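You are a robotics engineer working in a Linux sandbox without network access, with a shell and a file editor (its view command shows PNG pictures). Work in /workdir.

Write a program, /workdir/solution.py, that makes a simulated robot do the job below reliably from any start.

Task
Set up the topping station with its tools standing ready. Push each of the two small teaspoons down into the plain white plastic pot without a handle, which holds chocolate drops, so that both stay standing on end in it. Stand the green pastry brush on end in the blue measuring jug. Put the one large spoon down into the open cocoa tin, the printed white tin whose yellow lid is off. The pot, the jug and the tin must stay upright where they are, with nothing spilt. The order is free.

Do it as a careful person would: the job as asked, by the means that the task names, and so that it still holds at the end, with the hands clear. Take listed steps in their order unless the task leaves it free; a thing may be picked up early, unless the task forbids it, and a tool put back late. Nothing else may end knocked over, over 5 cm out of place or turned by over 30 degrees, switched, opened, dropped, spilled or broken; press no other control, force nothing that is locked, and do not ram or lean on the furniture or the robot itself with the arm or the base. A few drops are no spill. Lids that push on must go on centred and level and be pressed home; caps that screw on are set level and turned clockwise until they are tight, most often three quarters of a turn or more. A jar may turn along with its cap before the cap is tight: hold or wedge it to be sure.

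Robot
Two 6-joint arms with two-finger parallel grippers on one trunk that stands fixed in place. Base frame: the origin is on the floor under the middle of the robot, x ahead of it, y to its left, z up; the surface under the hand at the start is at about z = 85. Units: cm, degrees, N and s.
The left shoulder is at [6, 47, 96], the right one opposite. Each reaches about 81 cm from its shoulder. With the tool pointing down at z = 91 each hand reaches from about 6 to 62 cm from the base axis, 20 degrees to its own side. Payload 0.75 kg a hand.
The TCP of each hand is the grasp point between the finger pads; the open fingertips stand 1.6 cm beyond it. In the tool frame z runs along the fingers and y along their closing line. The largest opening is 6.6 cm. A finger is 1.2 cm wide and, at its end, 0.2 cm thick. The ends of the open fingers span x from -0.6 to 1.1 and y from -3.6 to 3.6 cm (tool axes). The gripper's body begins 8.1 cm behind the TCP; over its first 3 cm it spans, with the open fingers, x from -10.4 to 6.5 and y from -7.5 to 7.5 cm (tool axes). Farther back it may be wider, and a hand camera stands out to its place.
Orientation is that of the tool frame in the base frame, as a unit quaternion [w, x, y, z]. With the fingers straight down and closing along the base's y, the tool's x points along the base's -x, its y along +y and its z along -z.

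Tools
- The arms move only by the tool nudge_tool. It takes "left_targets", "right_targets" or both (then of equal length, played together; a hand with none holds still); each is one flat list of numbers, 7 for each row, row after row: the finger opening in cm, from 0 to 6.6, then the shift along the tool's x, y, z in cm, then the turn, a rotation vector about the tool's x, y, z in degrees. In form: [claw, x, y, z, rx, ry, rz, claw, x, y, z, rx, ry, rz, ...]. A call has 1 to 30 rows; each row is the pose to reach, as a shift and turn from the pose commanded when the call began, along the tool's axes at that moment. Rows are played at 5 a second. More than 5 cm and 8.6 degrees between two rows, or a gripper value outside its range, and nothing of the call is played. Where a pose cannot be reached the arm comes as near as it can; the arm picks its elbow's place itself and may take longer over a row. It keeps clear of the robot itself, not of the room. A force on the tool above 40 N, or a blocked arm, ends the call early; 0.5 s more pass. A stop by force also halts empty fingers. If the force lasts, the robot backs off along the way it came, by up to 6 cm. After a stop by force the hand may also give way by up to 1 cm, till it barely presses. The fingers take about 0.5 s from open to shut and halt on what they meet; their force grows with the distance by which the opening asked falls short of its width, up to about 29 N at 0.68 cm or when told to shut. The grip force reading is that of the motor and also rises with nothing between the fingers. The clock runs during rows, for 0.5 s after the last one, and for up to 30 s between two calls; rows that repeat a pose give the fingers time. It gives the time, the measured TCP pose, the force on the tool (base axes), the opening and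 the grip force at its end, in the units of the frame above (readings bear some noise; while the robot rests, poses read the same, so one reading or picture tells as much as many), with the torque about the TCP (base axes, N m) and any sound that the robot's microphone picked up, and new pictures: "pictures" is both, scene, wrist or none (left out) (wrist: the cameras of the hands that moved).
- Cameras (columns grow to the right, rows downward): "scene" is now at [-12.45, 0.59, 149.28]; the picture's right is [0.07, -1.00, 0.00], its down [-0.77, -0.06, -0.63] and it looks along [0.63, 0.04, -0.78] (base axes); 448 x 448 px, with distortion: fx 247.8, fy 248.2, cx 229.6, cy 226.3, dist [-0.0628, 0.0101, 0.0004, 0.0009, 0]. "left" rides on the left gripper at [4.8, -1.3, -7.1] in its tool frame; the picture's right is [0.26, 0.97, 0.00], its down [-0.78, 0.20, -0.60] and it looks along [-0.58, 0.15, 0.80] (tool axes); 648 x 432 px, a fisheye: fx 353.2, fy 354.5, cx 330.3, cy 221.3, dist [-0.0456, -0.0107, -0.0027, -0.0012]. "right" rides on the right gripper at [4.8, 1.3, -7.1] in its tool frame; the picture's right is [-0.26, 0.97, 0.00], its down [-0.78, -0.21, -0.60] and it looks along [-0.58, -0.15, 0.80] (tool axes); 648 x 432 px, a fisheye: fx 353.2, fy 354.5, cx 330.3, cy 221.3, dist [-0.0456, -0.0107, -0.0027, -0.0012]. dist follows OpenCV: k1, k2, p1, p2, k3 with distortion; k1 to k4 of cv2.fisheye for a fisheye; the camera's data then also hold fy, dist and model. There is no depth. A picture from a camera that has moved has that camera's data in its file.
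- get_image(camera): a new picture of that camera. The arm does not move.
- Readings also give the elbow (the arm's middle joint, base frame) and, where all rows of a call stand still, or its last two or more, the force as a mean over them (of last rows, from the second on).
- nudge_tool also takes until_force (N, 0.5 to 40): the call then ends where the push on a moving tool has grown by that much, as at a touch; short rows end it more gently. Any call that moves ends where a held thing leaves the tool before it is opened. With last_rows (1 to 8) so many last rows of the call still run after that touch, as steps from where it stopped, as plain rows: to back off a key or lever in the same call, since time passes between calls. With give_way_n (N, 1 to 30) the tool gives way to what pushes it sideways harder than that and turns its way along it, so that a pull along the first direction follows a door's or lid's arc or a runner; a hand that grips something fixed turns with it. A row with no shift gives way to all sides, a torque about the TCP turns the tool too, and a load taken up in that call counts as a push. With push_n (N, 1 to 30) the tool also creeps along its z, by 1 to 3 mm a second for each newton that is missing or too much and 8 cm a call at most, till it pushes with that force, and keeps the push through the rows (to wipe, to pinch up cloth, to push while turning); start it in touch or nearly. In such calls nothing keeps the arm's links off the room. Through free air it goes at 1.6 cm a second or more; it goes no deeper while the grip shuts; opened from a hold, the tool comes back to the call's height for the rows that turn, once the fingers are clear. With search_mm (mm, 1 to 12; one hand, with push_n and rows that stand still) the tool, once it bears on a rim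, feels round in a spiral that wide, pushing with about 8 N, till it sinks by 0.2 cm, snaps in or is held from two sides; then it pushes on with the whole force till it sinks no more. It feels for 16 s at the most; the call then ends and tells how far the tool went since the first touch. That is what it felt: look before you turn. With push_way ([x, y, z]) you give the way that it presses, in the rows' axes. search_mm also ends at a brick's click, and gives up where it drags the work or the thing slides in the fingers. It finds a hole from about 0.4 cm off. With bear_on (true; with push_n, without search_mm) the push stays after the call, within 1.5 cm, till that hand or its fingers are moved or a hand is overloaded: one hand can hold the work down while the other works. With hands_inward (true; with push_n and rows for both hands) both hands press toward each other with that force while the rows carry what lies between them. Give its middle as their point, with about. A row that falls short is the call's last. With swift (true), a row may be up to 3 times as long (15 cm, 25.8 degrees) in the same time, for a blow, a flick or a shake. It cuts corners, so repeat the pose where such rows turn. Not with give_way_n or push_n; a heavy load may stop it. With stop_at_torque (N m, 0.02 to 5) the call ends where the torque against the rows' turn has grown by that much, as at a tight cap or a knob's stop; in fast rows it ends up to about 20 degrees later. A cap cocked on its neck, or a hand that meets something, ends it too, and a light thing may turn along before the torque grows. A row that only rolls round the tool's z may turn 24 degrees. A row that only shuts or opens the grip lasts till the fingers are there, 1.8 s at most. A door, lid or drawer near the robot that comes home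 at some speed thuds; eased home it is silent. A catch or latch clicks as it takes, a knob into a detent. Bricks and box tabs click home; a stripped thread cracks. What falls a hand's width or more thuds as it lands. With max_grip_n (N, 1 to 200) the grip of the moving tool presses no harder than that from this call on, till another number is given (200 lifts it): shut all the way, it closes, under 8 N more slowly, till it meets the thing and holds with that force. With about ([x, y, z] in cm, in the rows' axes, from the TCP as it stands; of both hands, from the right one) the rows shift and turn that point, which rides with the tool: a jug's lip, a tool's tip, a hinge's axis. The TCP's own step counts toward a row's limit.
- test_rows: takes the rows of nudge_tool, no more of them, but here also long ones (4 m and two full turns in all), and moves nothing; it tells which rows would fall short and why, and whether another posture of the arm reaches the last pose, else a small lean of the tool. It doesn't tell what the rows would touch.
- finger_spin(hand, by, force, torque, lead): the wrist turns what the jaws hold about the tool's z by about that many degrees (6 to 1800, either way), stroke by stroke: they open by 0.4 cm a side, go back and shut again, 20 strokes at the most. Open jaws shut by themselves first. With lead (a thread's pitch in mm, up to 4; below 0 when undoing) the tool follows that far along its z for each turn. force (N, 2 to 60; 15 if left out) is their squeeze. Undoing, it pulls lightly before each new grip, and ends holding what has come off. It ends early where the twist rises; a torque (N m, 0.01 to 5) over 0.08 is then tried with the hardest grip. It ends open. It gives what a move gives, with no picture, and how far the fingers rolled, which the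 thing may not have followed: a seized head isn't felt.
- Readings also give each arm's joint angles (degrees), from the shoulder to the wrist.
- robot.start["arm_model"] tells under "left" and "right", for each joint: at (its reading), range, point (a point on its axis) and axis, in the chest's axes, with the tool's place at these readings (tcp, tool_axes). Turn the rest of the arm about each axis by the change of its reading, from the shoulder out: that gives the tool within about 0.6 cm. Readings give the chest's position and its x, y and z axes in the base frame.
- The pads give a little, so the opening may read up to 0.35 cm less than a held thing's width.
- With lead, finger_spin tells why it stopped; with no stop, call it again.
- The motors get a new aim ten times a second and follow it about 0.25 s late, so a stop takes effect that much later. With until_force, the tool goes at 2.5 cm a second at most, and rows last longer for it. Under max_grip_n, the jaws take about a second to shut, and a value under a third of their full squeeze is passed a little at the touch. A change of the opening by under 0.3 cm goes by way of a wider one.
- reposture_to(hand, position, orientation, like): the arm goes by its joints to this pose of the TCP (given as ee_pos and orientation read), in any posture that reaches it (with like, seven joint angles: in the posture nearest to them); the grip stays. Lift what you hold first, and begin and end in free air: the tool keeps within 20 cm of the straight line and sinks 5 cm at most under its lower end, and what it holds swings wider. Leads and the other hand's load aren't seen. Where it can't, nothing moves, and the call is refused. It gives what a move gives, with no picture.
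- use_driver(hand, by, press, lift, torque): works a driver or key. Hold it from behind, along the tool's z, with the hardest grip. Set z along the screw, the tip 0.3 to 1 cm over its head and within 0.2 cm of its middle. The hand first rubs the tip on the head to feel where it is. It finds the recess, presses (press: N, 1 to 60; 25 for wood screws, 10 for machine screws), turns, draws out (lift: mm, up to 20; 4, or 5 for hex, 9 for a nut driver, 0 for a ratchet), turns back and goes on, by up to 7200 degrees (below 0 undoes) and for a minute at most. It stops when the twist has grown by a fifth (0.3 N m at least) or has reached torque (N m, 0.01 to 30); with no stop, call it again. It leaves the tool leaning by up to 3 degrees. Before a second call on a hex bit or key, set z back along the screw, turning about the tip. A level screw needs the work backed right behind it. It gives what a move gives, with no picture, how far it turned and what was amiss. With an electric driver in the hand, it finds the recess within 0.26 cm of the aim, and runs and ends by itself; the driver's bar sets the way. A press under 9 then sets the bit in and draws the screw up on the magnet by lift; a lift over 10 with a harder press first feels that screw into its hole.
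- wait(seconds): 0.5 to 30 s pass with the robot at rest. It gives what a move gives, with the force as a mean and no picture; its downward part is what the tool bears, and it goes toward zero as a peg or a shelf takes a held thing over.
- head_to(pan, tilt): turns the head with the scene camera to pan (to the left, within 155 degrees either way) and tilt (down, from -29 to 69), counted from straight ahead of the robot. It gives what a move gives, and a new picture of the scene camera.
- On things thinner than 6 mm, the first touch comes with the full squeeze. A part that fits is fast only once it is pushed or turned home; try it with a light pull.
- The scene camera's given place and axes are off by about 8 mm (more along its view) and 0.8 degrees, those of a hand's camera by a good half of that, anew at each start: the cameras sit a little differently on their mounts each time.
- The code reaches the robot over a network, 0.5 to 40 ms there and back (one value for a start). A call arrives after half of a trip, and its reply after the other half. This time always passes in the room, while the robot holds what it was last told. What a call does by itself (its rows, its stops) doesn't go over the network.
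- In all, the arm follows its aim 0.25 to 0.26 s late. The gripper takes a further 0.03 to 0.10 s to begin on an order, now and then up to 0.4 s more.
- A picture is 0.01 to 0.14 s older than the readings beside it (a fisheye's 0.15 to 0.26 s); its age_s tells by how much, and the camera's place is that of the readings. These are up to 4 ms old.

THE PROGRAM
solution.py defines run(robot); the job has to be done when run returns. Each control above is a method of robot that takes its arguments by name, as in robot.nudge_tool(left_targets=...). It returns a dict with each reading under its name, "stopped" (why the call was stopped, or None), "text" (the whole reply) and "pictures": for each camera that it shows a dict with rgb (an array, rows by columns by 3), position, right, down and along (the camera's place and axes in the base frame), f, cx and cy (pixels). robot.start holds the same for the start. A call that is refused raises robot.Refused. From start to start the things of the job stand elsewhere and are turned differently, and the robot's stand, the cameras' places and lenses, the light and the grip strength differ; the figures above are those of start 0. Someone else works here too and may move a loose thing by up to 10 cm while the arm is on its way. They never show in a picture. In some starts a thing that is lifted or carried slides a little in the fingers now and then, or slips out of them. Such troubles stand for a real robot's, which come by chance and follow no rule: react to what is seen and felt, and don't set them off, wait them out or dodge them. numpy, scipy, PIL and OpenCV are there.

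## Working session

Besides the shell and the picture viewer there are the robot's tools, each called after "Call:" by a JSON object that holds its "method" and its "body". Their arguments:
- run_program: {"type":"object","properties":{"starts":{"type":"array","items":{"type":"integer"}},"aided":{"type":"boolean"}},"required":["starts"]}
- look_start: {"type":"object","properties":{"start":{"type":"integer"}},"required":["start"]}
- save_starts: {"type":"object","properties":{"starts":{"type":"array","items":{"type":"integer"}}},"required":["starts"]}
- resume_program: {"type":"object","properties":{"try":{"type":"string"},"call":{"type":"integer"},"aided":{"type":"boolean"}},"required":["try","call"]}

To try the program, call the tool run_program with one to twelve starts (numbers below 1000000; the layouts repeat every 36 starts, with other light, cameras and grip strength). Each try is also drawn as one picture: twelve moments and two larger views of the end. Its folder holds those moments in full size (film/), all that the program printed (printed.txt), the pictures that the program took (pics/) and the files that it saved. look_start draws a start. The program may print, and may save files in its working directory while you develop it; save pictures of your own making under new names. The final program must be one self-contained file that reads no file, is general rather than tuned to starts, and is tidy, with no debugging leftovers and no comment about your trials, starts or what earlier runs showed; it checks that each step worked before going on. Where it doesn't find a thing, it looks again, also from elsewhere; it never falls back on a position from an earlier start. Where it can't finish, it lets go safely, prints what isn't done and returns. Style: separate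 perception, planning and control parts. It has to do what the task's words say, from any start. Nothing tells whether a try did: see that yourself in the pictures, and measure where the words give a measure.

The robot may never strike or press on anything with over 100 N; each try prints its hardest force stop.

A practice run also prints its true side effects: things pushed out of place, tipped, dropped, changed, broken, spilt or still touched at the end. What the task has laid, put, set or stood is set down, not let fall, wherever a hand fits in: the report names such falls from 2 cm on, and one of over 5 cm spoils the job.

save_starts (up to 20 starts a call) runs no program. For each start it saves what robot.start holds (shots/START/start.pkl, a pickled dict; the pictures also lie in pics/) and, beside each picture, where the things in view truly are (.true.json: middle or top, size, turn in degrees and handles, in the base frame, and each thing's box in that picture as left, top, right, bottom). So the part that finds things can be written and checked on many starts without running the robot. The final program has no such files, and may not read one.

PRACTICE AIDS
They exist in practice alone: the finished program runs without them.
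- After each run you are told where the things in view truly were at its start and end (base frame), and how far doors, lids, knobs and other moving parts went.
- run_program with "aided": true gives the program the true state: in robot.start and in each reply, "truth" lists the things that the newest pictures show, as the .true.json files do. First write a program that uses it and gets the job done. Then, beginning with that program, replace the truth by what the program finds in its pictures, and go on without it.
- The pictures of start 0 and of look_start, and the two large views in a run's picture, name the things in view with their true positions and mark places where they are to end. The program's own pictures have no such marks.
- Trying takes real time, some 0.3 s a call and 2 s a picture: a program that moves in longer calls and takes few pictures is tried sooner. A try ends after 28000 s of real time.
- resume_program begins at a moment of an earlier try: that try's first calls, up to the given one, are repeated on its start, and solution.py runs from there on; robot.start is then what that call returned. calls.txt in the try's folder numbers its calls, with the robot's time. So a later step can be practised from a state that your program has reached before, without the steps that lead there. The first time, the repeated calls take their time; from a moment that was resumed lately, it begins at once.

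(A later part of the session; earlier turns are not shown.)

```bash
cd /workdir; cat src/20_arm.py src/21_plan.py
```

```text
# ======================================================================================
# Planning: the arm, its body and the room
# ======================================================================================

class Kinematics:
    """A six-joint arm with a spherical wrist. Angles count as on the right arm, the wrist bent down."""
    JOINTS = [0, 1, 3, 4, 5, 6]

    def __init__(self, model, chest):
        points, axes = np.array(model["point"]), np.array(model["axis"])
        upper, fore, hand = points[3] - points[1], points[5] - points[3], model["tcp"] - points[5]
        self.shoulder = points[1] + chest
        self.lengths = norm(np.array([upper, fore, hand]))
        self.crook = float(np.degrees(np.arctan2(np.cross(UP, upper) @ axes[1], upper[2])) - model["at"][1])
        self.signs = np.sign([axes[0, 2], 1, 1, axes[4] @ fore, 1, axes[6] @ hand])
        self.limits = np.array(model["range"])[self.JOINTS].T

    def angles(self, reading):
        return np.array(reading)[self.JOINTS] * self.signs

    def links(self, q):
        """The elbow, the wrist and the tool's pose."""
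        waist = turn_z(q[..., 0])
        elbow = self.shoulder + (waist @ turn_y(q[..., 1] + self.crook))[..., 2] * self.lengths[0]
        fore = waist @ turn_y(q[..., 1] + q[..., 2])
        wrist = elbow + fore[..., 2] * self.lengths[1]
        R = fore @ turn_z(q[..., 3]) @ turn_y(q[..., 4]) @ turn_z(q[..., 5])
        return elbow, wrist, Pose(wrist + R[..., 2] * self.lengths[2], R)

    def tool(self, q):
        return self.links(q)[2]

    def solve(self, tool):
        """Joint angles for tool poses, and their ease: 1 far from all limits, below 0 out of reach."""
        upper, fore, hand = self.lengths
        w = tool.p - tool.R[..., 2] * hand - self.shoulder
        bend = np.arccos(np.clip((norm(w) ** 2 - upper ** 2 - fore ** 2) / (2 * upper * fore), -1, 1))
        lean = np.arctan2(norm(w[..., :2]), w[..., 2]) - np.arctan2(fore * np.sin(bend), upper + fore * np.cos(bend))
        q1, q2, q3 = bearing(w), np.degrees(lean) - self.crook, np.degrees(bend) + self.crook
        M = transposed(turn_z(q1) @ turn_y(q2 + q3)) @ tool.R
        q = vector(q1, q2, q3, bearing(M[..., 2]), np.degrees(np.arccos(np.clip(M[..., 2, 2], -1, 1))),
                   np.degrees(np.arctan2(M[..., 2, 1], -M[..., 2, 0])))
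        to_limit = np.minimum(q - self.limits[0], self.limits[1] - q).min(-1)
        ease = np.min([(upper + fore - 0.8 - norm(w)) / 4.6, (to_limit - 3) / 14, (q[..., 4] - 8) / 18,
                       (100 - np.abs(q1)) / 10, (norm(w[..., :2]) - 6) / 6], 0)
        return q, np.minimum(ease, 1)


HAND_BALLS = np.array(
    [(x, y, -9.6, 2.0) for x in (-1.5, 1.5) for y in (-6.2, -3.0, 3.0, 6.2)]
    + [(5.3, 0, -8.3, 2.4), (-9.2, 0, -12.3, 2.9), (-5.5, 0, -13.3, 2.6),
       (0, 0, -11.5, 3.8), (0, 0, -16.0, 4.2), (0, 0, -20.0, 4.5)])
FINGER_BALLS = np.array([(0.25, 0.1, 1.1, 0.62), (0.2, 0.3, -0.2, 1.05), (0.1, 0.7, -2.1, 1.6),
                         (-1.0, 1.3, -4.2, 1.45), (1.0, 1.3, -4.2, 1.45),
                         (-1.5, 1.7, -6.1, 1.6), (1.5, 1.7, -6.1, 1.6)])


def finger_balls(opening):
    return np.concatenate([(FINGER_BALLS + [0, opening / 2, 0, 0]) * [1, side, 1, 1] for side in (-1, 1)])


def utensil_balls(kind, pose):
    along = np.linspace(0.5, kind.length - 0.8, 8)
    return np.c_[pose.points(kind.spine(along)), kind.half_width(along) + 0.4]


def body_balls(kinematics, q, carried):
    """Centres and radii of balls that cover an arm; 'carried' are further balls in the tool frame."""
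    elbow, wrist, tool = kinematics.links(q)
    t = np.linspace(0, 1, 6)[1:, None]
    local = np.concatenate([carried, HAND_BALLS])
    centres = [tool.points(local[:, :3]), wrist[..., None, :] + (elbow - wrist)[..., None, :] * t,
               elbow[..., None, :] + (kinematics.shoulder - elbow)[..., None, :] * t[:3]]
    return np.concatenate(centres, -2), np.concatenate([local[:, 3], np.full(8, 4.6)])


def vessel_columns(vessel):
    """Upright cylinders that cover a vessel, as rows of x, y, radius, bottom and top."""
    top = vessel.mouth[2]
    columns = [(*vessel.foot[:2], vessel.kind.rim_radius + 0.1, TABLE, top)]
    for way in heading(np.array(vessel.handle_bearings)):
        columns += [(*(vessel.foot + out * way)[:2], 1.4, TABLE + 4, top) for out in (-5.6, 7.0, 9.0)]
    return np.array(columns)


def leaning_columns(vessel):
    """Cylinders that cover the handles that stand out of a vessel, whichever way they lean."""
    return np.reshape([(*vessel.foot[:2], vessel.kind.rim_radius + 0.5 * (one.kind.length - vessel.kind.height),
                        vessel.mouth[2], TABLE + one.kind.length + 1) for one in vessel.holds], (-1, 5))


def column_gaps(columns, centres):
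    """The distance from each point to the nearest column."""
    gaps = np.full(centres.shape[:-1], 99.0)
    for x, y, radius, bottom, top in columns:
        out = np.hypot(centres[..., 0] - x, centres[..., 1] - y) - radius
        over = np.maximum(centres[..., 2] - top, bottom - centres[..., 2])
        inside = np.minimum(np.maximum(out, over), 0)
        gaps = np.minimum(gaps, np.hypot(np.maximum(out, 0), np.maximum(over, 0)) + inside)
    return gaps


def wall_gaps(vessel, centres):
    """The distance from each point to the wall of a vessel."""
    out = norm((centres - vessel.foot)[..., :2]) - vessel.kind.rim_radius + 0.1
    return np.hypot(out, np.maximum(centres[..., 2] - vessel.mouth[2], 0)) - 0.1


def ball_gaps(balls, centres):
    """The distance from each point to the nearest ball."""
    gaps = np.full(centres.shape[:-1], 99.0)
    for centre, radius in zip(*balls):
        gaps = np.minimum(gaps, norm(centres - centre) - radius)
    return gaps


@dataclass
class Room:
    """What an arm must keep clear of: columns, the other arm, and low things anywhere on the table."""
    columns: np.ndarray
    other_arm: tuple
    watched: Vessel = None      # does not count as hiding itself
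    LOW_THINGS = 6.0
    ARM_GAP = 3.0

    def without(self, vessel):
        own = np.concatenate([vessel_columns(vessel), leaning_columns(vessel)])
        return Room(self.columns[norm(self.columns[:, None] - own).min(1) > 0], self.other_arm)

    def clearance(self, centres, radii, floor=TABLE + LOW_THINGS):
        gaps = np.minimum(column_gaps(self.columns, centres), centres[..., 2] - floor)
        return (np.minimum(gaps, ball_gaps(self.other_arm, centres) - self.ARM_GAP) - radii).min(-1)


def strain(ease):
    """The cost of an ease or a clearance given as a share of the comfortable one."""
    return np.where(ease > 0, 4 * (1 - np.clip(ease, 0, 1)) ** 2, np.inf)


def plan_path(kinematics, room, carried, start, goal):
    """Joint waypoints from start to goal that keep clear of the room, or None."""
    rng = np.random.default_rng(0)
    ends = np.array([start, goal])
    end_gaps = room.clearance(*body_balls(kinematics, ends, carried))
    end_balls = body_balls(kinematics, ends, carried)[0]
    t = np.linspace(0, 1, 15)[:-1, None]

    def costs(vias):
        knots = np.concatenate([np.tile(start, (len(vias), 1, 1)), vias, np.tile(goal, (len(vias), 1, 1))], 1)
        legs = np.diff(knots, axis=1)
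        q = (knots[:, :-1, None] + legs[:, :, None] * t).reshape(len(vias), -1, 6)
        centres, radii = body_balls(kinematics, q, carried)
        away = norm(centres[..., None, :, :] - end_balls).max(-1)
        wanted = np.minimum((end_gaps + 0.25 * away).min(-1) - 0.3, 4.0)
        lack = np.maximum(wanted - room.clearance(centres, radii), 0).max(-1)
        return norm(legs * [2, 2, 1.5, 0.5, 0.8, 0.4]).sum(-1) + 150 * lack, lack

    low = np.maximum(kinematics.limits[0] + 4, [-100, -70, 30, -180, 12, -180])
    high = kinematics.limits[1] - 4
    best = start + np.outer((1 / 3, 2 / 3), goal - start)
    cost, lack = (value[0] for value in costs(best[None]))
    for spread in (1.0, 1.0, 0.5, 0.5, 0.25, 1.5, 1.0, 0.5, 0.25, 0.12):
        if lack == 0:
            break
        noise = rng.normal(size=(90, 2, 6)) * [14, 16, 18, 25, 22, 30] * spread * rng.uniform(0.3, 1.2, (90, 1, 1))
        near_ends = ends + (best - ends) * rng.uniform(0, 1.2, (90, 2, 1))
        vias = np.clip(np.where(rng.random((90, 1, 1)) < 0.5, best, near_ends) + noise, low, high)
        tried, lacks = costs(vias)
        if tried.min() < cost:
            best, cost, lack = vias[tried.argmin()], tried.min(), lacks[tried.argmin()]
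    return np.array([*best, goal]) if lack < 1.5 else None


# ======================================================================================
# Planning: grasps, standing places and viewpoints
# ======================================================================================

HOVER = 5.5
LOW = 2.6
LIFT = 11.0
OVER_RIM = 4.5
RELEASE = 1.3
RELAY_COST = 4.0


def grasp_pose(kind, hold, side, tilt, roll=0):
    """The tool in the frame of a lying utensil: tilted towards its head, the open fingers down on the table.

    With side 1 the camera is on the side of the head, with -1 on that of the handle's end.
    """
    R = turn(vector(roll, 0, 0)) @ turn_y(180 - tilt) @ turn_z(90 + 90 * side)
    tips = fingertips(kind.opening) @ R.T
    return Pose(vector(hold - tips[:, 0].mean(), -tips[:, 1].mean(), -tips[:, 2].min()), R)


def end_in_view(tool):
    """How far the handle's end lies inside the hand camera's view, for a tool in a utensil's frame."""
    return 2.4 - tool.inverse().p[0]


def hold_of(grasp):
    """How far from the handle's end a grasp has the fingertips."""
    return grasp.point((np.mean(FINGERTIP_X), 0, FINGERTIP_Z))[0]


def approach(kind, grasp, height):
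    """The tool over a grasp. For one near the handle's end it is drawn back so far that its camera sees that."""
    over = grasp.shifted(UP * height)
    return over.shifted([np.clip(end_in_view(over), -5, 0) * (hold_of(grasp) < 1.2 * kind.hold), 0, 0])


def way_costs(kinematics, tools, clearance):
    """The strain of going through each row of tool poses."""
    q, ease = kinematics.solve(tools)
    costs = strain(ease.min(-1)) + strain(2 - np.abs(np.diff(q, axis=1)).max((1, 2)) / 30)
    able = np.isfinite(costs)
    if able.any():
        costs[able] += 1.5 * strain(clearance(q[able]).min(-1))
    return costs


def lying_costs(kinematics, room, kind, grasp, poses):
    """The strain of taking up, or laying down, a utensil that lies in each of the poses."""
    def clearance(q):
        return (room.clearance(*body_balls(kinematics, q, finger_balls(kind.opening)), 0) - 0.3) / 3.7

    way = [approach(kind, grasp, HOVER), approach(kind, grasp, LOW), grasp,
           grasp.shifted(UP * HOVER), grasp.shifted(UP * LIFT)]
    return way_costs(kinematics, poses[:, None] @ Pose(np.array([one.p for one in way]), grasp.R), clearance)


def standing_poses(kind, vessel):
    """Poses of a utensil with its tip on the vessel's floor, and the ways in which they lean.

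    It stands off the middle and leans outwards, so that it comes to rest on the nearest rim, nearly upright.
    """
    facing, side, lean = grid(np.arange(0, 360, 8), np.arange(0, 360, 30), kind.leans).T
    out = heading(facing + side)
    chord = angle_between(kind.spine(kind.length) - kind.spine(0), (1, 0, 0))
    R = turn(np.cross(UP, out) * lean[:, None]) @ turn_z(facing) @ turn_y(90 + chord)
    aside = kind.aside * (1 - 0.2 * np.abs(np.sin(np.radians(side))))
    tips = vessel.foot + out * aside[:, None] + UP * vessel.kind.floor
    return Pose(tips - rotated(R, kind.spine(kind.length)), R), out


def entry_shift(vessel, tip):
    """From where a tip stands in a vessel to where it waits before it goes in: over the mouth, near its middle."""
    return (vessel.foot - tip) * [0.7, 0.7, 0] + UP * (vessel.kind.height + OVER_RIM)


def plan_stand(kinematics, room, load, vessel, eye, near=None):
    """The best pose in the vessel for a held utensil, and its cost.

    It should rather lean away from the hand, and the first teaspoon to one side, out of the second one's way.
    The brush should lean over its broad side, since on a corner it may topple any way.
    The hand should not hide it from the eye, and should rather stay near the given pose.
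    """
    kind = load.kind
    poses, out = standing_poses(kind, vessel)
    tools = poses @ load.pose.inverse()
    pointing = bearing(tools.R[..., 2])
    best = 80 if kind is TEASPOON and not vessel.holds else 0
    costs = ((np.abs(wrapped(bearing(out) - pointing)) - best) / (70 if best else 200)) ** 2
    costs += 5 * (kind is BRUSH) * np.sum(out * poses.R[:, :, 1], -1) ** 2
    costs += 1.5 * np.maximum(1 - np.abs(wrapped(pointing - bearing(vessel.foot - eye))) / 35, 0)
    if near is not None:
        costs += (norm(rotvec_of(near.R.T @ tools.R)) / 10) ** 2
    standing = [other.shifted(vessel.foot) for other in vessel.holds]
    for other in standing:
        apart = norm(poses.points(kind.spine(np.array([2, kind.head])))[..., None, :2] - other.spine()[:, :2])
        costs += strain((apart.min((1, 2)) - 1.8) / 2.0)
    handles = [(*point[:2], 0.9, point[2] - 1, point[2] + 0.5) for other in standing for point in other.spine()]
    narrows, around = np.reshape([*vessel_columns(vessel)[1:], *handles], (-1, 5)), room.without(vessel)
    fingers = finger_balls(2 * kind.half_width(kind.hold) + RELEASE)

    def clearance(q):
        centres, radii = body_balls(kinematics, q, fingers)
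        walls, others = wall_gaps(vessel, centres) - radii, column_gaps(narrows, centres) - radii
        return np.min([(walls[..., :len(fingers)].min(-1) + 0.8) / 1.4, (walls[..., len(fingers):].min(-1) - 0.2) / 1.8,
                       (others.min(-1) + 0.2) / 1.8, (around.clearance(centres, radii, TABLE + 1) - 0.8) / 3.2], 0)

    shifts = entry_shift(vessel, poses.point(kind.spine(kind.length)))[:, None] * np.linspace(0, 1, 4)[:, None]
    costs += way_costs(kinematics, tools[:, None].shifted(shifts), clearance)
    return poses[np.argmin(costs)], costs.min()


@dataclass
class Plan:
    """Which hand takes a utensil and how. With 'relay' it first lays it down there, to take it anew."""
    cost: float
    hand: str
    grasp: Pose
    relay: Pose = None

    def likeness(self, other):
        return (self.hand == other.hand) / (1 + norm(rotvec_of(self.grasp.R.T @ other.grasp.R)) / 20)


def relay_grasps(kind):
    """Grasps that will do for moving a utensil on the table, with their costs."""
    usual, far = np.minimum(kind.hold * np.array([1.6, 2.4]), 0.55 * kind.length)
    holds = [(kind.hold, 0), (usual, 0), (far, 0)] + [(far, roll) for roll in kind.rolls]
    for side, tilt, (hold, roll) in itertools.product((1, -1), steps(36, 12), holds):
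        yield grasp_pose(kind, hold, side, tilt, roll), abs(hold - usual) / 8 + abs(roll) / 8


def plan_pick(arms, rooms, utensil, vessel, eye, bare_poses, failed):
    """The easiest way to get a lying utensil into its vessel, or None. It shuns plans like the failed ones."""
    kind = utensil.kind
    ways = []
    for hand, side, tilt in itertools.product(HANDS, (1, -1), kind.tilts):
        grasp = grasp_pose(kind, kind.hold, side, tilt)
        ways.append((hand, grasp, plan_stand(arms[hand], rooms[hand], Utensil(kind, grasp.inverse()), vessel, eye)[1]))

    def lying(hand, grasp, poses):
        return lying_costs(arms[hand], rooms[hand], kind, grasp, poses) + angle_between(grasp.R[:, 2], -UP) / 100

    def rank(plan):
        return plan.cost + sum(3 * plan.likeness(other) for other in failed)

    plans = [Plan(lying(hand, grasp, utensil.pose[None])[0] + stand, hand, grasp) for hand, grasp, stand in ways]
    if min(map(rank, plans)) > RELAY_COST + min(stand for _, _, stand in ways) and len(bare_poses.p):
        onward = np.min([lying(hand, grasp, bare_poses) + stand for hand, grasp, stand in ways if stand < np.inf]
                        or [np.inf], 0)
        onward += RELAY_COST + norm(bare_poses.p - utensil.pose.p) / 100
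        picks = [Plan(lying(hand, grasp, utensil.pose[None])[0] + cost, hand, grasp)
                 for hand, (grasp, cost) in itertools.product(HANDS, relay_grasps(kind))]
        for pick in sorted(picks, key=rank)[:10]:
            total = pick.cost + lying(pick.hand, pick.grasp, bare_poses) + onward
            plans.append(replace(pick, cost=total.min(), relay=bare_poses[np.argmin(total)]))
    best = min(plans, key=rank)
    return best if np.isfinite(best.cost) else None


def plan_view(kinematics, room, sight, points, distances, elevations, liking):
    """Joint angles from which a hand's camera sees the points well, or None.

    'sight' is a view of that camera in the tool's frame; 'liking' adds costs for angles and camera places.
    """
    aim = unit(vector(np.mean(FINGERTIP_X) + 1.0, 0, FINGERTIP_Z) - sight.pose.p)
    across = unit(np.cross(aim, (1, 0, 0)))
    rows = grid(np.arange(0, 360, 15), elevations, np.arange(0, 360, 20), distances)
    rays = turn_z(rows[:, 0]) @ turn_y(90 + rows[:, 1]) @ turn_z(rows[:, 2])
    R = rays @ np.array([np.cross(across, aim), across, aim])
    eyes = (points.min(0) + points.max(0)) / 2 - rays[..., 2] * rows[:, 3:]
    tools = Pose(eyes - R @ sight.pose.p, R)
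    q, ease = kinematics.solve(tools)
    shown = cv2.erode(sight.free, np.ones((41, 41)))[sight.pixels(tools.inverse().points(points))].mean(-1)
    costs = strain(ease) + 10 * (1 - shown) + liking(q, eyes) + rows[:, 3] / 10
    few = np.argsort(costs)[:1500]
    lines = points + (eyes[few, None, None] - points) * np.linspace(0.1, 0.9, 12)[:, None, None]
    screens = room.without(room.watched).columns if room.watched else room.columns
    hidden = (np.minimum(column_gaps(screens, lines), ball_gaps(room.other_arm, lines)) < 0.5).any(1).mean(-1)
    clearance = room.clearance(*body_balls(kinematics, q[few], finger_balls(FULL_OPENING)))
    costs = costs[few] + 10 * hidden + strain((clearance - 2) / 4)
    return q[few[np.argmin(costs)]] if np.isfinite(costs.min()) else None
```

```bash
cd /workdir; cat src/30_control.py
```

```text
# ======================================================================================
# Control: moving the soft arms
# ======================================================================================

class Trouble(Exception):
    """A step did not work; the job looks anew and tries again."""


class Moved(Trouble):
    """A vessel no longer stands where the step was planned for."""


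class Link:
    """The robot with its newest readings."""

    def __init__(self, robot):
        self.robot = robot
        self.readings = dict(robot.start)

    def call(self, name, **arguments):
        try:
            reply = getattr(self.robot, name)(**arguments)
        except self.robot.Refused as refusal:
            raise Trouble(f"{name} was refused: {refusal}") from refusal
        self.readings.update(reply)
        return reply

    def picture(self, camera):
        return self.call("get_image", camera=camera)["pictures"][camera]


def subdivided(kinematics, knots, step, swing):
    """Joint knots with more between them, so that the tool goes at most 'step' cm and 'swing' degrees."""
    path = [knots[0]]
    for a, b in zip(knots, knots[1:]):
        t = np.linspace(0, 1, 9)[:, None]
        tools = kinematics.tool(a + (b - a) * t)
        turned = norm(rotvec_of(transposed(tools.R[:-1]) @ tools.R[1:]))
        need = 8 * max(norm(np.diff(tools.p, axis=0)).max() / step, turned.max() / swing, np.abs(b - a).max() / 90)
        path += list(a + (b - a) * np.linspace(0, 1, int(need) + 2)[1:, None])


class Arm:
    """One arm. Each joint trails its command by its friction, which the commands make up for."""

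    def __init__(self, link, hand):
        self.link, self.hand = link, hand
        self.kinematics = Kinematics(link.readings["arm_model"][hand], np.array(link.readings["chest position"]))
        self.ways = np.zeros(6)
        self.command = self.q - self.trail(self.q, self.ways)
        self.claw = FULL_OPENING
        self.load = None        # the held utensil, in the tool frame
        self.width = 0.0        # how wide its handle read when it lay so
        self.grasp = None       # how it was taken from the table
        self.mount_errors = []
        self.sight = self.set_right(View(link.readings["pictures"][hand]))
        self.sight.pose = self.tool.inverse() @ self.sight.pose

    @property
    def q(self):
        return self.kinematics.angles(self.link.readings[self.hand + "_joint angles"])

    @property
    def tool(self):
        return self.kinematics.tool(self.q)

    @property
    def opening(self):
        return self.link.readings[self.hand + "_opening"]

    @property
    def force(self):
        return np.array(self.link.readings[self.hand + "_force"])

    def carried(self):
        """Balls that cover the fingers and what they hold, in the tool frame."""
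        fingers = finger_balls(self.opening)
        return np.concatenate([fingers, utensil_balls(self.load.kind, self.load.pose)]) if self.load else fingers

    def balls(self):
        return body_balls(self.kinematics, self.q, self.carried())

    def trail(self, q, ways):
        """The reading less the command, for joints that last moved in the given ways (1 or -1)."""
        elbow, wrist, tool = self.kinematics.links(q)
        out = heading(q[0])
        load = (elbow - self.kinematics.shoulder + 0.5 * (wrist - elbow) + 0.15 * (tool.p - wrist)) @ out / 30
        middle = np.array([0, 0.2 + 1.0 * load, 0.43, 0, 0.1, 0])
        friction = np.array([0.14, 0.45 + 0.6 * abs(load), 0.33, 0.16, 0.2, 0.25])
        return middle - friction * ways

    def follow(self, knots, step=3.5, learn=True, start=None):
        """Moves through joint knots. With 'start', goes on from that aim, as when pressing on something."""
        before = self.q
        path = subdivided(self.kinematics, [before if start is None else start, *knots], step, 2.1 * step)
        commands, reached = [self.command], path[0].copy()
        moved = np.zeros(6)
        for i, q in enumerate(path[1:], 1):
            ahead = path[min(i + 1, len(path) - 1)] - reached
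            ways = np.where(np.abs(ahead) > 0.15, np.sign(ahead), self.ways)
            if (ways != self.ways).any():
                commands.append(reached - self.trail(reached, ways))
            aim = np.where(ways * (q - reached) > 0, q, reached)
            moved = np.where(ways != self.ways, 0, moved) + np.abs(aim - reached)
            self.ways, reached = ways, aim
            commands.append(reached - self.trail(reached, ways))
        commands = np.clip(commands, self.kinematics.limits[0] + 0.5, self.kinematics.limits[1] - 0.5)
        self.play([*subdivided(self.kinematics, commands, 4.7, 8.2)[1:], commands[-1]])
        if learn:
            miss = self.q - self.command - self.trail(self.q, self.ways)
            self.command = self.command + np.where(moved > 0.25, 0.8, 0.4) * miss

    def play(self, commands, **options):
        """Plays joint commands as rows of the tool."""
        for i in range(0, len(commands), 30):
            chunk = np.array(commands[i:i + 30])
            relative = self.kinematics.tool(self.command).inverse() @ self.kinematics.tool(chunk)
            rows = np.c_[np.full(len(chunk), self.claw), relative.p, rotvec_of(relative.R)]
            reply = self.link.call("nudge_tool", **{self.hand + "_targets": rows.ravel().tolist()}, **options)
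            self.command = chunk[-1]
            if reply["stopped"] or np.abs(self.q - self.command).max() > 12:
                self.ways, self.command = np.zeros(6), self.q
                raise Trouble(f"the {self.hand} arm was stopped: {reply['stopped']}")

    def grip(self, claw, **options):
        self.claw = claw
        self.play([self.command] * 2, **options)

    def let_go(self):
        self.grip(min(self.opening + RELEASE, FULL_OPENING))
        self.load = None

    def holds_something(self):
        return self.load is not None and self.opening > 0.04

    def check_load(self):
        if not self.holds_something():
            raise Trouble(f"the {self.load.kind.name} is not in the hand")

    def note_load(self, load):
        self.load, self.width = load, self.opening

    def load_guesses(self):
        """How the utensil may lie in the fingers by now.

        A tapering handle that reads a little thinner or wider has slid. One that reads thin has rolled on its edge.
        """
        load, kind = self.load, self.load.kind
        if kind is BRUSH:
            return [load]
        if self.opening < 0.85 * kind.half_width(kind.hold):
            return [load.rolled(angle) for angle in ((0, 180) if abs(load.pose.R[1, 2]) > 0.7 else (90, -90))]
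        taper = kind.half_width(kind.hold - 1) - kind.half_width(kind.hold + 1)
        slid = (self.opening - self.width) / taper
        return [load.shifted(load.pose.R[:, 0] * slid) if abs(slid) < 3 else load]

    def fingertip_height(self):
        return self.tool.point(fingertips(self.opening))[:, 2].min()

    def line(self, start, goal):
        """Joint knots along a straight line of the tool."""
        swing = rotvec_of(start.R.T @ goal.R)
        t = np.linspace(0, 1, int(norm(goal.p - start.p) / 1.5 + norm(swing) / 4) + 2)[1:, None]
        knots, ease = self.kinematics.solve(Pose(start.p + (goal.p - start.p) * t, start.R @ turn(swing * t)))
        if ease.min() < -0.15 or np.abs(np.diff(np.vstack([self.q, knots]), axis=0)).max() > 60:
            raise Trouble(f"the {self.hand} hand cannot go straight there")
        return knots

    def slide_to(self, goal, step=1.5, within=0.25):
        """Goes straight to a pose through free air and corrects until it is there."""
        for _ in range(3):
            self.follow(self.line(self.tool, goal), step)
            if norm(self.tool.p - goal.p) < within:
                return
        if norm(self.tool.p - goal.p) > 1.5:
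            raise Trouble(f"the {self.hand} hand was held up on its way")

    def rise(self, height):
        """Goes straight up by that height, or by as much of it as the arm reaches."""
        heights = np.linspace(0, height, 12)
        reached = np.minimum.accumulate(self.kinematics.solve(self.tool.shifted(np.outer(heights, UP)))[1]) > -0.15
        if reached[1]:
            self.slide_to(self.tool.shifted(UP * heights[reached][-1]), within=1.0)

    def press(self, way, most, lag=0.45, step=0.3, keep=0.2):
        """Creeps along a way until the hand falls behind by 'lag' cm or stalls with force; eases that to 'keep' cm.

        Tells whether it met something.
        """
        origin = self.tool
        aim, q = origin, self.q
        depths = np.linspace(0, most, int(np.ceil(most / step)) + 1)
        commands, reached = [self.command], 0.0
        for depth in depths[1:]:
            goal = origin.shifted(way * depth)
            knots = self.line(aim, goal)
            self.follow(knots, 1.0, learn=False, start=q)
            aim, q = goal, knots[-1]
            commands.append(self.command)
            before, reached = reached, (self.tool.p - origin.p) @ way
            if depth - reached > lag or (reached - before < 0.3 * step and -self.force @ way > 16):
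                eased = min(reached + keep, depth - step)
                self.play([[np.interp(eased, depths[:len(commands)], joint) for joint in np.transpose(commands)]])
                return True
        return False

    def unload(self):
        """Lifts the hand just so far that it no longer presses down."""
        origin = self.tool
        for height in np.arange(0.25, 1.1, 0.15):
            self.follow(self.line(self.tool, origin.shifted(UP * height)), learn=False)
            if self.tool.p[2] > origin.p[2] + 0.1:
                return

    def view(self):
        return self.set_right(View(self.link.picture(self.hand)))

    def set_right(self, view):
        """Corrects the place of the hand's camera by the fingers in its picture, and masks them."""
        tool = self.tool
        if self.opening > FULL_OPENING - 0.1 and len(self.mount_errors) < 5:
            error = camera_mount_error(view, tool)
            self.mount_errors += [] if error is None else [error]
        if self.mount_errors:
            view.pose = view.pose.shifted(tool.R @ np.median(self.mount_errors, 0))
        for side in (-1, 1):
            view.hide(tool.point(finger_body(side, self.opening)), 5 if self.mount_errors else 20)
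        return view
```

```bash
cd /workdir; cat src/40_job.py
```

```text
# ======================================================================================
# Control: the two arms at the table
# ======================================================================================

PARKED = np.array([0, -45, 105, 0, 110, 0.0])
HEAD_TILT = 44
WHOLE_TABLE = table_area((15, 70), (-62, 62), 0.5)


class Station:
    """The robot at the table: moves the arms past the things and keeps track of these."""

    def __init__(self, robot):
        self.link = Link(robot)
        self.arms = {hand: Arm(self.link, hand) for hand in HANDS}
        self.table = Table()
        self.scene = None       # the scene camera's view with both arms parked

    def other(self, arm):
        return next(other for other in self.arms.values() if other is not arm)

    def room(self, arm):
        return Room(self.table.columns(), self.other(arm).balls())

    def travel(self, arm, goal):
        """Takes an arm to joint angles, around whatever is in the way."""
        path = plan_path(arm.kinematics, self.room(arm), arm.carried(), arm.q, goal)
        if path is None:
            raise Trouble(f"the {arm.hand} arm finds no free way")
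        arm.follow(path, 2.5 if arm.load else 3.5)

    def travel_to(self, arm, pose):
        q, ease = arm.kinematics.solve(pose)
        if ease < -0.1:
            raise Trouble(f"the {arm.hand} hand does not reach there")
        self.travel(arm, q)

    def park(self, arm):
        if np.abs(arm.q - PARKED).max() > 8:
            self.travel(arm, PARKED)
        if arm.claw < FULL_OPENING and not arm.load:
            arm.grip(FULL_OPENING)

    def park_both(self):
        first, second = sorted(self.arms.values(), key=lambda arm: -arm.tool.p[2])
        try:
            self.park(first)
        finally:
            self.park(second)
        self.park(first)

    def scene_view(self):
        """A picture of the scene camera with the arms masked."""
        view = View(self.link.picture("scene"), 2)
        view.pose = view.pose.shifted(self.table.shift)
        for arm in self.arms.values():
            view.hide_balls(*body_balls(arm.kinematics, arm.q, finger_balls(arm.opening)), 1.5)
        return view

    def view_of(self, arm, points, distances, elevations, liking, room=None):
        """Takes a hand's camera to where it sees the points, and gives its view."""
        q = plan_view(arm.kinematics, room or self.room(arm), arm.sight, points, distances, elevations, liking)
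        if q is None:
            raise Trouble(f"the {arm.hand} hand finds no place to look from")
        self.travel(arm, q)
        view = arm.view()
        view.hide_balls(*self.other(arm).balls(), 1.0)
        return view

    def survey(self):
        """Parks the arms and finds the vessels and the lying utensils with the scene camera."""
        self.park_both()
        self.scene = self.scene_view()
        for arm in self.arms.values():
            self.scene.hide_balls(*arm.balls(), 1.5)
        if self.table.edge is None:
            self.table.edge = find_front_edge(self.scene)
        self.table.note_vessels(self.scene)
        self.table.note_clutter(self.scene)
        self.table.lying = self.table.utensils_in(self.scene, UTENSILS, WHOLE_TABLE)

    def other_views(self):
        """Views from elsewhere: with the head turned, then with the hands over the table."""
        for pan in (25, -25, 0):
            self.link.call("head_to", pan=pan, tilt=HEAD_TILT)
            yield self.scene_view()
        for x, y in itertools.product((36, 58), (10, -12, 32, -36)):
            arm = self.arms["left" if y > 0 else "right"]
            self.park(self.other(arm))
            yield self.view_of(arm, area_around((x, y), 9, 9), (34, 42), (45, 60, 75), lambda q, eyes: 0)

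    def search(self, kind):
        """Looks from elsewhere until a utensil of that kind and its vessel are found."""
        for view in self.other_views():
            if kind.vessel not in self.table.vessels:
                self.table.note_vessels(view)
            for one in self.table.utensils_in(view, [kind], WHOLE_TABLE):
                if not any(overlap(one, known) and known.kind is one.kind for known in self.table.lying):
                    self.table.lying.append(one)
            if self.table.waiting(kind):
                break
        self.link.call("head_to", pan=0, tilt=HEAD_TILT)
        self.park_both()


# ======================================================================================
# Control: taking utensils up and laying them down
# ======================================================================================

def inspect(station, arm, utensil, grasp):
    """The nearest utensil of its kind that a hand's camera finds around the place of a lying one, or None."""
    over = arm.kinematics.solve(utensil.pose @ approach(utensil.kind, grasp, HOVER))[0]
    view = station.view_of(arm, utensil.spine(), (27, 33), (55, 70, 85),
                           lambda q, eyes: norm((q - over) * [2, 1, 1, 0.7, 1, 0.5]) / 25)
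    found = station.table.utensils_in(view, [utensil.kind], area_around(utensil.middle, 16, 0.4))
    return min((one for one in found if one.kind is utensil.kind and one.score > 0.25),
               key=lambda one: norm(one.middle - utensil.middle), default=None)


def find_handle(arm, utensil, hold, reach):
    """Where a lying utensil is, by a look from close above it."""
    lengthwise = reach * (end_in_view(utensil.pose.inverse() @ arm.tool) > -1.2)
    seen = refit_close(arm.view(), utensil, hold, reach, lengthwise)
    if seen.score < 0.18:
        raise Trouble(f"the {utensil.kind.name} is no longer under the hand")
    return seen


def straddle(station, arm, utensil, grasp):
    """Sets the fingertips on the table on both sides of a handle. Gives the utensil as it is found there."""
    kind, hold = utensil.kind, hold_of(grasp)
    station.travel_to(arm, utensil.pose @ approach(kind, grasp, HOVER))
    utensil = find_handle(arm, utensil, hold, 3.6)
    arm.slide_to(utensil.pose @ approach(kind, grasp, LOW))
    arm.grip(kind.opening)
    utensil = find_handle(arm, utensil, hold, 2.0)
    room = kind.opening / 2 - kind.half_width(hold) - 0.55
    for height, patience in ((1.6, 1), (1.2, 1), (1.2, 2)):
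        arm.slide_to((utensil.pose @ grasp).shifted(UP * height))
        if not arm.press(-UP, 4.5, keep=0.2 - 0.45 * kind.thickness):
            raise Trouble("the fingers do not find the table")
        touched = utensil.shifted(UP * np.clip(arm.fingertip_height() - utensil.pose.p[2], -2, 0.8))
        utensil = find_handle(arm, touched, hold, 1.6)
        miss = (utensil.pose.inverse() @ arm.tool).p - grasp.p
        if abs(miss[0]) < 0.18 * hold * patience and abs(miss[1]) < min(room, 0.7) and miss[2] < 0.2:
            return utensil
        arm.rise(1.4)
    raise Trouble(f"the fingers do not get around the {kind.name}")


def take(station, arm, utensil, grasp):
    """Takes a lying utensil up. Tells where its middle was found."""
    utensil = straddle(station, arm, utensil, grasp)
    along = (utensil.pose.inverse() @ arm.tool).p[0] - grasp.p[0]
    arm.grip(0, max_grip_n=utensil.kind.squeeze)
    if arm.opening > utensil.kind.opening - 1.8:    # the fingertips bind on the table
        arm.unload()
        arm.grip(0)
    arm.grasp = grasp.shifted([along, 0, 0])
    arm.note_load(Utensil(utensil.kind, arm.grasp.inverse()))
    for height in (2, LIFT - 2):
        arm.check_load()
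        arm.rise(height)
    arm.check_load()
    arm.note_load(arm.load_guesses()[0])
    return utensil.middle


def lay(station, arm, pose, hang=0.0):
    """Lays the held utensil on the table. It may hang lower by 'hang' cm than it did when it was taken."""
    tool = (pose @ arm.grasp).shifted(UP * hang)
    station.travel_to(arm, tool.shifted(UP * HOVER))
    arm.slide_to(tool.shifted(UP * 2.0))
    arm.press(-UP, 4.5 + hang, lag=0.45 + hang / 25, step=0.3 + hang / 25)
    arm.let_go()
    arm.rise(LIFT)


def put_back(station, arm):
    """Lays the held utensil on the nearest bare place, as flat as the way it lies in the fingers allows."""
    kind, hold, way = arm.load.kind, hold_of(arm.grasp), arm.load.pose.R[:, 0]
    arm.grasp = grasp_pose(kind, hold, np.copysign(1, way[0]), min(90 - angle_between(way, (0, 0, 1)), 36))
    poses = station.table.bare_poses(kind)
    costs = lying_costs(arm.kinematics, station.room(arm), kind, arm.grasp, poses) + norm(poses.p - arm.tool.p) / 30
    if not np.isfinite(costs).any():
        raise Trouble(f"there is no place to lay the {kind.name}")
    lay(station, arm, poses[np.argmin(costs)], kind.length - hold - 3)


# ======================================================================================
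# Control: standing a utensil in its vessel
# ======================================================================================

class Insertion:
    """One hand stands its utensil in the vessel. The other hand's camera watches it from the side.

    A second view gives the distance: that of the scene camera or, where that is blocked, one that the
    watching hand took from another place.
    """

    def __init__(self, station, arm):
        self.station, self.arm, self.watcher = station, arm, station.other(arm)
        self.kind = arm.load.kind
        self.vessel = station.table.vessels[self.kind.vessel]
        self.error = np.zeros(3)    # where the cameras see the hand, less where it is read
        self.before = None          # the watching hand's view before the utensil came
        self.sureness = 0.0         # how well the vessel showed in it
        self.eyes = []              # the places from which it has watched
        self.earlier = None         # its views from another place, with the holding hand's pose and opening then

    def carry_out(self):
        arm = self.arm
        waiting = arm.q
        for _ in range(4):
            entry = self.aim()[1]
            self.set_watch(entry)
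            self.station.travel_to(arm, entry)
            arm.check_load()
            try:
                tool = self.centre()
                if tool:
                    self.lower(tool)
            except Trouble:
                if arm.holds_something():
                    raise
                tool = arm.tool     # it left the fingers over the mouth or inside, and may well stand there
            if tool:
                self.leave()
                return
            self.station.travel(arm, waiting)
        arm.load = arm.load.swung(30)
        raise Trouble("it is not seen in the hand")

    def centre(self):
        """Brings the tip over the mouth. Gives the tool's pose to go down to, or None if the views do not tell."""
        arm = self.arm
        for _ in range(5):
            arm.check_load()
            if not self.measure():
                return None
            tool, entry = self.aim(arm.tool)
            miss = norm(arm.tool.point(arm.load.tip) - entry.point(arm.load.tip))
            swing = norm(rotvec_of(arm.tool.R.T @ entry.R))
            arm.slide_to(entry)
            if miss < 1.2 and swing < 8:
                return tool
        raise Trouble(f"the {self.kind.name} does not get over the {self.vessel.kind.name}")

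    def aim(self, near=None):
        """The tool's poses with the held utensil on the vessel's floor, and over its mouth."""
        arm, station = self.arm, self.station
        room, vessel = Room(station.table.columns(-self.error), self.watcher.balls()), self.vessel.shifted(-self.error)
        pose, cost = plan_stand(arm.kinematics, room, arm.load, vessel, station.scene.pose.p, near)
        if not np.isfinite(cost):
            raise Trouble(f"the {self.kind.name} cannot be stood up as it is held")
        tool = pose @ arm.load.pose.inverse()
        return tool, tool.shifted(entry_shift(vessel, tool.point(arm.load.tip)))

    def set_watch(self, entry):
        """Brings the other hand's camera to where it sees the vessel and, from the side, the coming utensil."""
        arm, station = self.arm, self.station
        coming = Utensil(self.kind, entry @ arm.load.pose)
        arrived = arm.kinematics.solve(entry)[0]
        centres, radii = body_balls(arm.kinematics, np.linspace(arm.q, arrived, 3), finger_balls(1.0))
        room = Room(station.table.columns(), (np.concatenate(centres), np.tile(radii, 3)), self.vessel)
        second_eye = (self.earlier[0] if self.earlier else station.scene).pose.p

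        def liking(q, eyes):
            crossing = 90 - np.abs(90 - angle_between(coming.tip - eyes, coming.tip - second_eye))
            sideways = unit((coming.tip - eyes) * [1, 1, 0]) @ entry.R[:, 1]
            again = sum(np.maximum(1 - angle_between(coming.tip - eyes, coming.tip - eye) / 25, 0) for eye in self.eyes)
            return 2 * strain((crossing - 15) / 50) + 2.5 * (1 - sideways ** 2) + 6 * again

        points = np.concatenate([vessel_body(self.vessel)[1::4], [self.vessel.foot] * 3, coming.spine()[2:]])
        self.before = station.view_of(self.watcher, points, (36, 43, 51, 60), (12, 24, 36, 48), liking, room)
        self.before.hide_balls(*arm.balls(), 1.0)
        self.eyes.append(self.before.pose.p)
        self.sureness = align_view(self.before, self.vessel, 7)
        if self.sureness < 0.25:
            raise Moved(f"the {self.vessel.kind.name} is not seen from the side")

    def watch(self):
        view = self.watcher.view()
        view.pose = self.before.pose
        return steady(view, self.before, self.vessel.mouth)

    def earlier_views(self):
        """The views from the other place, as if that camera had gone along with the holding hand since."""
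        now, before, tool, _ = self.earlier
        now = now.copy()
        now.pose = self.arm.tool.shifted(self.error) @ tool.shifted(self.error).inverse() @ now.pose
        return now, before

    def measure(self):
        """Measures how the utensil lies in the fingers and where these truly are. Tells whether that worked."""
        arm, station = self.arm, self.station
        close, scene = self.watch(), steady(station.scene_view(), station.scene, self.vessel.mouth)
        if station.table.any_vessel_moved(scene) or vessel_sureness(close, self.vessel) < 0.55 * self.sureness:
            raise Moved("a vessel was moved")
        if self.earlier and abs(arm.opening - self.earlier[3]) > 0.05:     # it has slipped since
            self.earlier = None
        far_views = self.earlier_views() if self.earlier else (scene, station.scene)
        hand = arm.tool.shifted(self.error)
        for swing in (0, 55):
            guesses = [Utensil(self.kind, hand @ load.swung(swing).pose) for load in arm.load_guesses()]
            seen, scores = max((fit_held((close, self.before), far_views, guess, hand.R[:, 1]) for guess in guesses),
                               key=lambda fit: sum(fit[1]))
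            if scores[0] >= SURE_HELD:
                break
        if min(scores) < SURE_HELD:
            if scores[0] >= SURE_HELD:
                self.earlier = (close, self.before, arm.tool, arm.opening)
            return False
        self.error = self.error + seen.at(self.kind.hold) - guesses[0].at(self.kind.hold)
        arm.note_load(Utensil(self.kind, arm.tool.shifted(self.error).inverse() @ seen.pose))
        if self.earlier:    # two views of one hand tell the distance no better than the readings do
            ray = unit(seen.middle - close.pose.p)
            self.error = self.error - 0.5 * (self.error @ ray) * ray
        return True

    def lower(self, tool):
        """Takes the utensil in and pushes it down to the vessel's floor. If it sticks, takes it out again."""
        arm, entry = self.arm, self.arm.tool
        if not arm.press(-UP, OVER_RIM + 2, lag=1.2, step=1.0):
            arm.slide_to(tool.shifted(UP * 2.4), step=0.8)
            arm.press(-UP, 7.0, lag=self.kind.push, step=0.38 * self.kind.push)
            if arm.tool.p[2] < tool.p[2] + 2:
                arm.unload()
                return
        arm.slide_to(entry, step=0.8)
        raise Trouble("it does not go in")

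    def leave(self):
        """Lets go, lifts the hand away and notes how well the utensil is then seen standing."""
        arm, table = self.arm, self.station.table
        placed = Utensil(self.kind, arm.tool.shifted(self.error) @ arm.load.pose)
        arm.let_go()
        noted = placed.shifted(-self.vessel.foot)
        table.vessels[self.vessel.kind].holds += (noted,)
        arm.rise(LIFT)
        view = self.watch()
        view.hide_balls(*arm.balls(), 1.0)
        noted.score = fit_standing(view, self.before, self.vessel, placed).score
        table.correct(table.shift - self.error, 4)


# ======================================================================================
# The job
# ======================================================================================

class Job:
    """Works through the utensils one at a time, and looks at the table anew before each and after any trouble."""
    ROUNDS = 30
    MOST_SETBACKS = 12

    def __init__(self, robot):
        self.station = Station(robot)
        self.table = self.station.table
        self.failed = {kind: [] for kind in UTENSILS}       # the plans that did not work
        self.setbacks = dict.fromkeys(UTENSILS, 0)

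    def carry_out(self):
        station, table = self.station, self.table
        station.link.call("head_to", pan=0, tilt=HEAD_TILT)
        kind = UTENSILS[0]
        for _ in range(self.ROUNDS):
            try:
                self.clear_hands()
                station.survey()
                table.recheck()
                hopeful = [kind for kind in UTENSILS
                           if table.missing(kind) and self.setbacks[kind] < self.MOST_SETBACKS]
                if not hopeful:
                    break
                kind = min(hopeful, key=self.urgency)
                self.advance(kind)
            except Trouble as trouble:
                print(f"{kind.name}: {trouble}")
                self.setbacks[kind] += 1
        self.finish()

    def urgency(self, kind):
        """What keeps failing waits for the others; what would get harder to reach goes first."""
        return self.setbacks[kind] // 2, not any(map(self.table.hemmed_in, self.table.waiting(kind)))

    def plan(self, utensil):
        station, table, kind = self.station, self.table, utensil.kind
        arms = {hand: arm.kinematics for hand, arm in station.arms.items()}
        rooms = {hand: Room(table.columns(), body_balls(station.other(arm).kinematics, PARKED, FINGER_BALLS))
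                 for hand, arm in station.arms.items()}
        plan = plan_pick(arms, rooms, utensil, table.vessels[kind.vessel], station.scene.pose.p,
                         table.bare_poses(kind), self.failed[kind])
        if plan is None:
            table.futile.append(utensil)
            raise Trouble("no hand gets at it")
        return plan

    def choose(self, kind):
        """The utensil of that kind to take next. It is struck from the table's list."""
        table = self.table
        if not table.waiting(kind):
            self.station.search(kind)
        if not table.waiting(kind):
            table.futile = []
            self.setbacks[kind] += 2
            raise Trouble("it or its vessel is not found")
        utensil = max(table.waiting(kind), key=table.hemmed_in)
        table.lying = [one for one in table.lying if not overlap(one, utensil)]
        return utensil

    def pick(self, utensil):
        """Looks at a utensil with the hand that is to take it, and takes it. Gives the plan that was followed."""
        station, table = self.station, self.table
        listed = utensil.middle - table.shift

        def learn(middle, weight):
            if norm(middle - table.shift - listed) < 4.5:
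                table.correct(middle - listed, weight)

        plan = self.plan(utensil)
        for _ in range(3):
            arm = station.arms[plan.hand]
            station.park(station.other(arm))
            seen = inspect(station, arm, utensil, plan.grasp)
            still = seen and norm(seen.middle - utensil.middle) < 5 and abs(wrapped(seen.yaw - utensil.yaw)) < 10
            if still:
                learn(seen.middle, 1)
            else:
                table.futile.append(utensil)
            if not seen:
                raise Trouble("it is not where it seemed to be")
            utensil, plan = seen, self.plan(seen)
            if still and plan.hand == arm.hand:
                break
        self.failed[utensil.kind].append(plan)
        arm = station.arms[plan.hand]
        station.park(station.other(arm))
        learn(take(station, arm, utensil, plan.grasp), 3)
        return plan

    def advance(self, kind):
        """Gets one utensil into its vessel, or to a place from where that can be done."""
        station = self.station
        plan = self.pick(self.choose(kind))
        arm = station.arms[plan.hand]
        if plan.relay:
            lay(station, arm, plan.relay)
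            self.failed[kind] = []
            return
        for _ in range(3):
            try:
                Insertion(station, arm).carry_out()
                self.failed[kind] = []
                return
            except Moved:
                arm.rise(4)
                station.survey()
        raise Trouble("the vessels do not stand still")

    def clear_hands(self):
        """Lifts the hands away from the things, and lays down what they hold."""
        for arm in sorted(self.station.arms.values(), key=lambda arm: arm.load is not None):
            if arm.holds_something():
                arm.rise(max(TABLE + 19 - arm.tool.point(arm.load.tip)[2], 1))
                put_back(self.station, arm)
            elif arm.claw == 0:
                arm.let_go()
            if arm.tool.p[2] < TABLE + 17:
                arm.rise(TABLE + 19 - arm.tool.p[2])
            self.station.park(arm)

    def finish(self):
        for _ in range(3):
            try:
                self.clear_hands()
                break
            except Trouble as trouble:
                print(f"clearing the hands: {trouble}")
        table = self.table
        notes = [f"Not done: a {kind.name} is not in the {kind.vessel.name}."
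                 for kind in UTENSILS for _ in range(table.missing(kind))]
        notes += [f"Not confirmed: a {kind.name} was let go in the {kind.vessel.name}, but not seen standing."
                  for kind in UTENSILS for _ in table.unconfirmed(kind)]
        print("\n".join(notes) or "The topping station is set up.")


def run(robot):
    Job(robot).carry_out()
```

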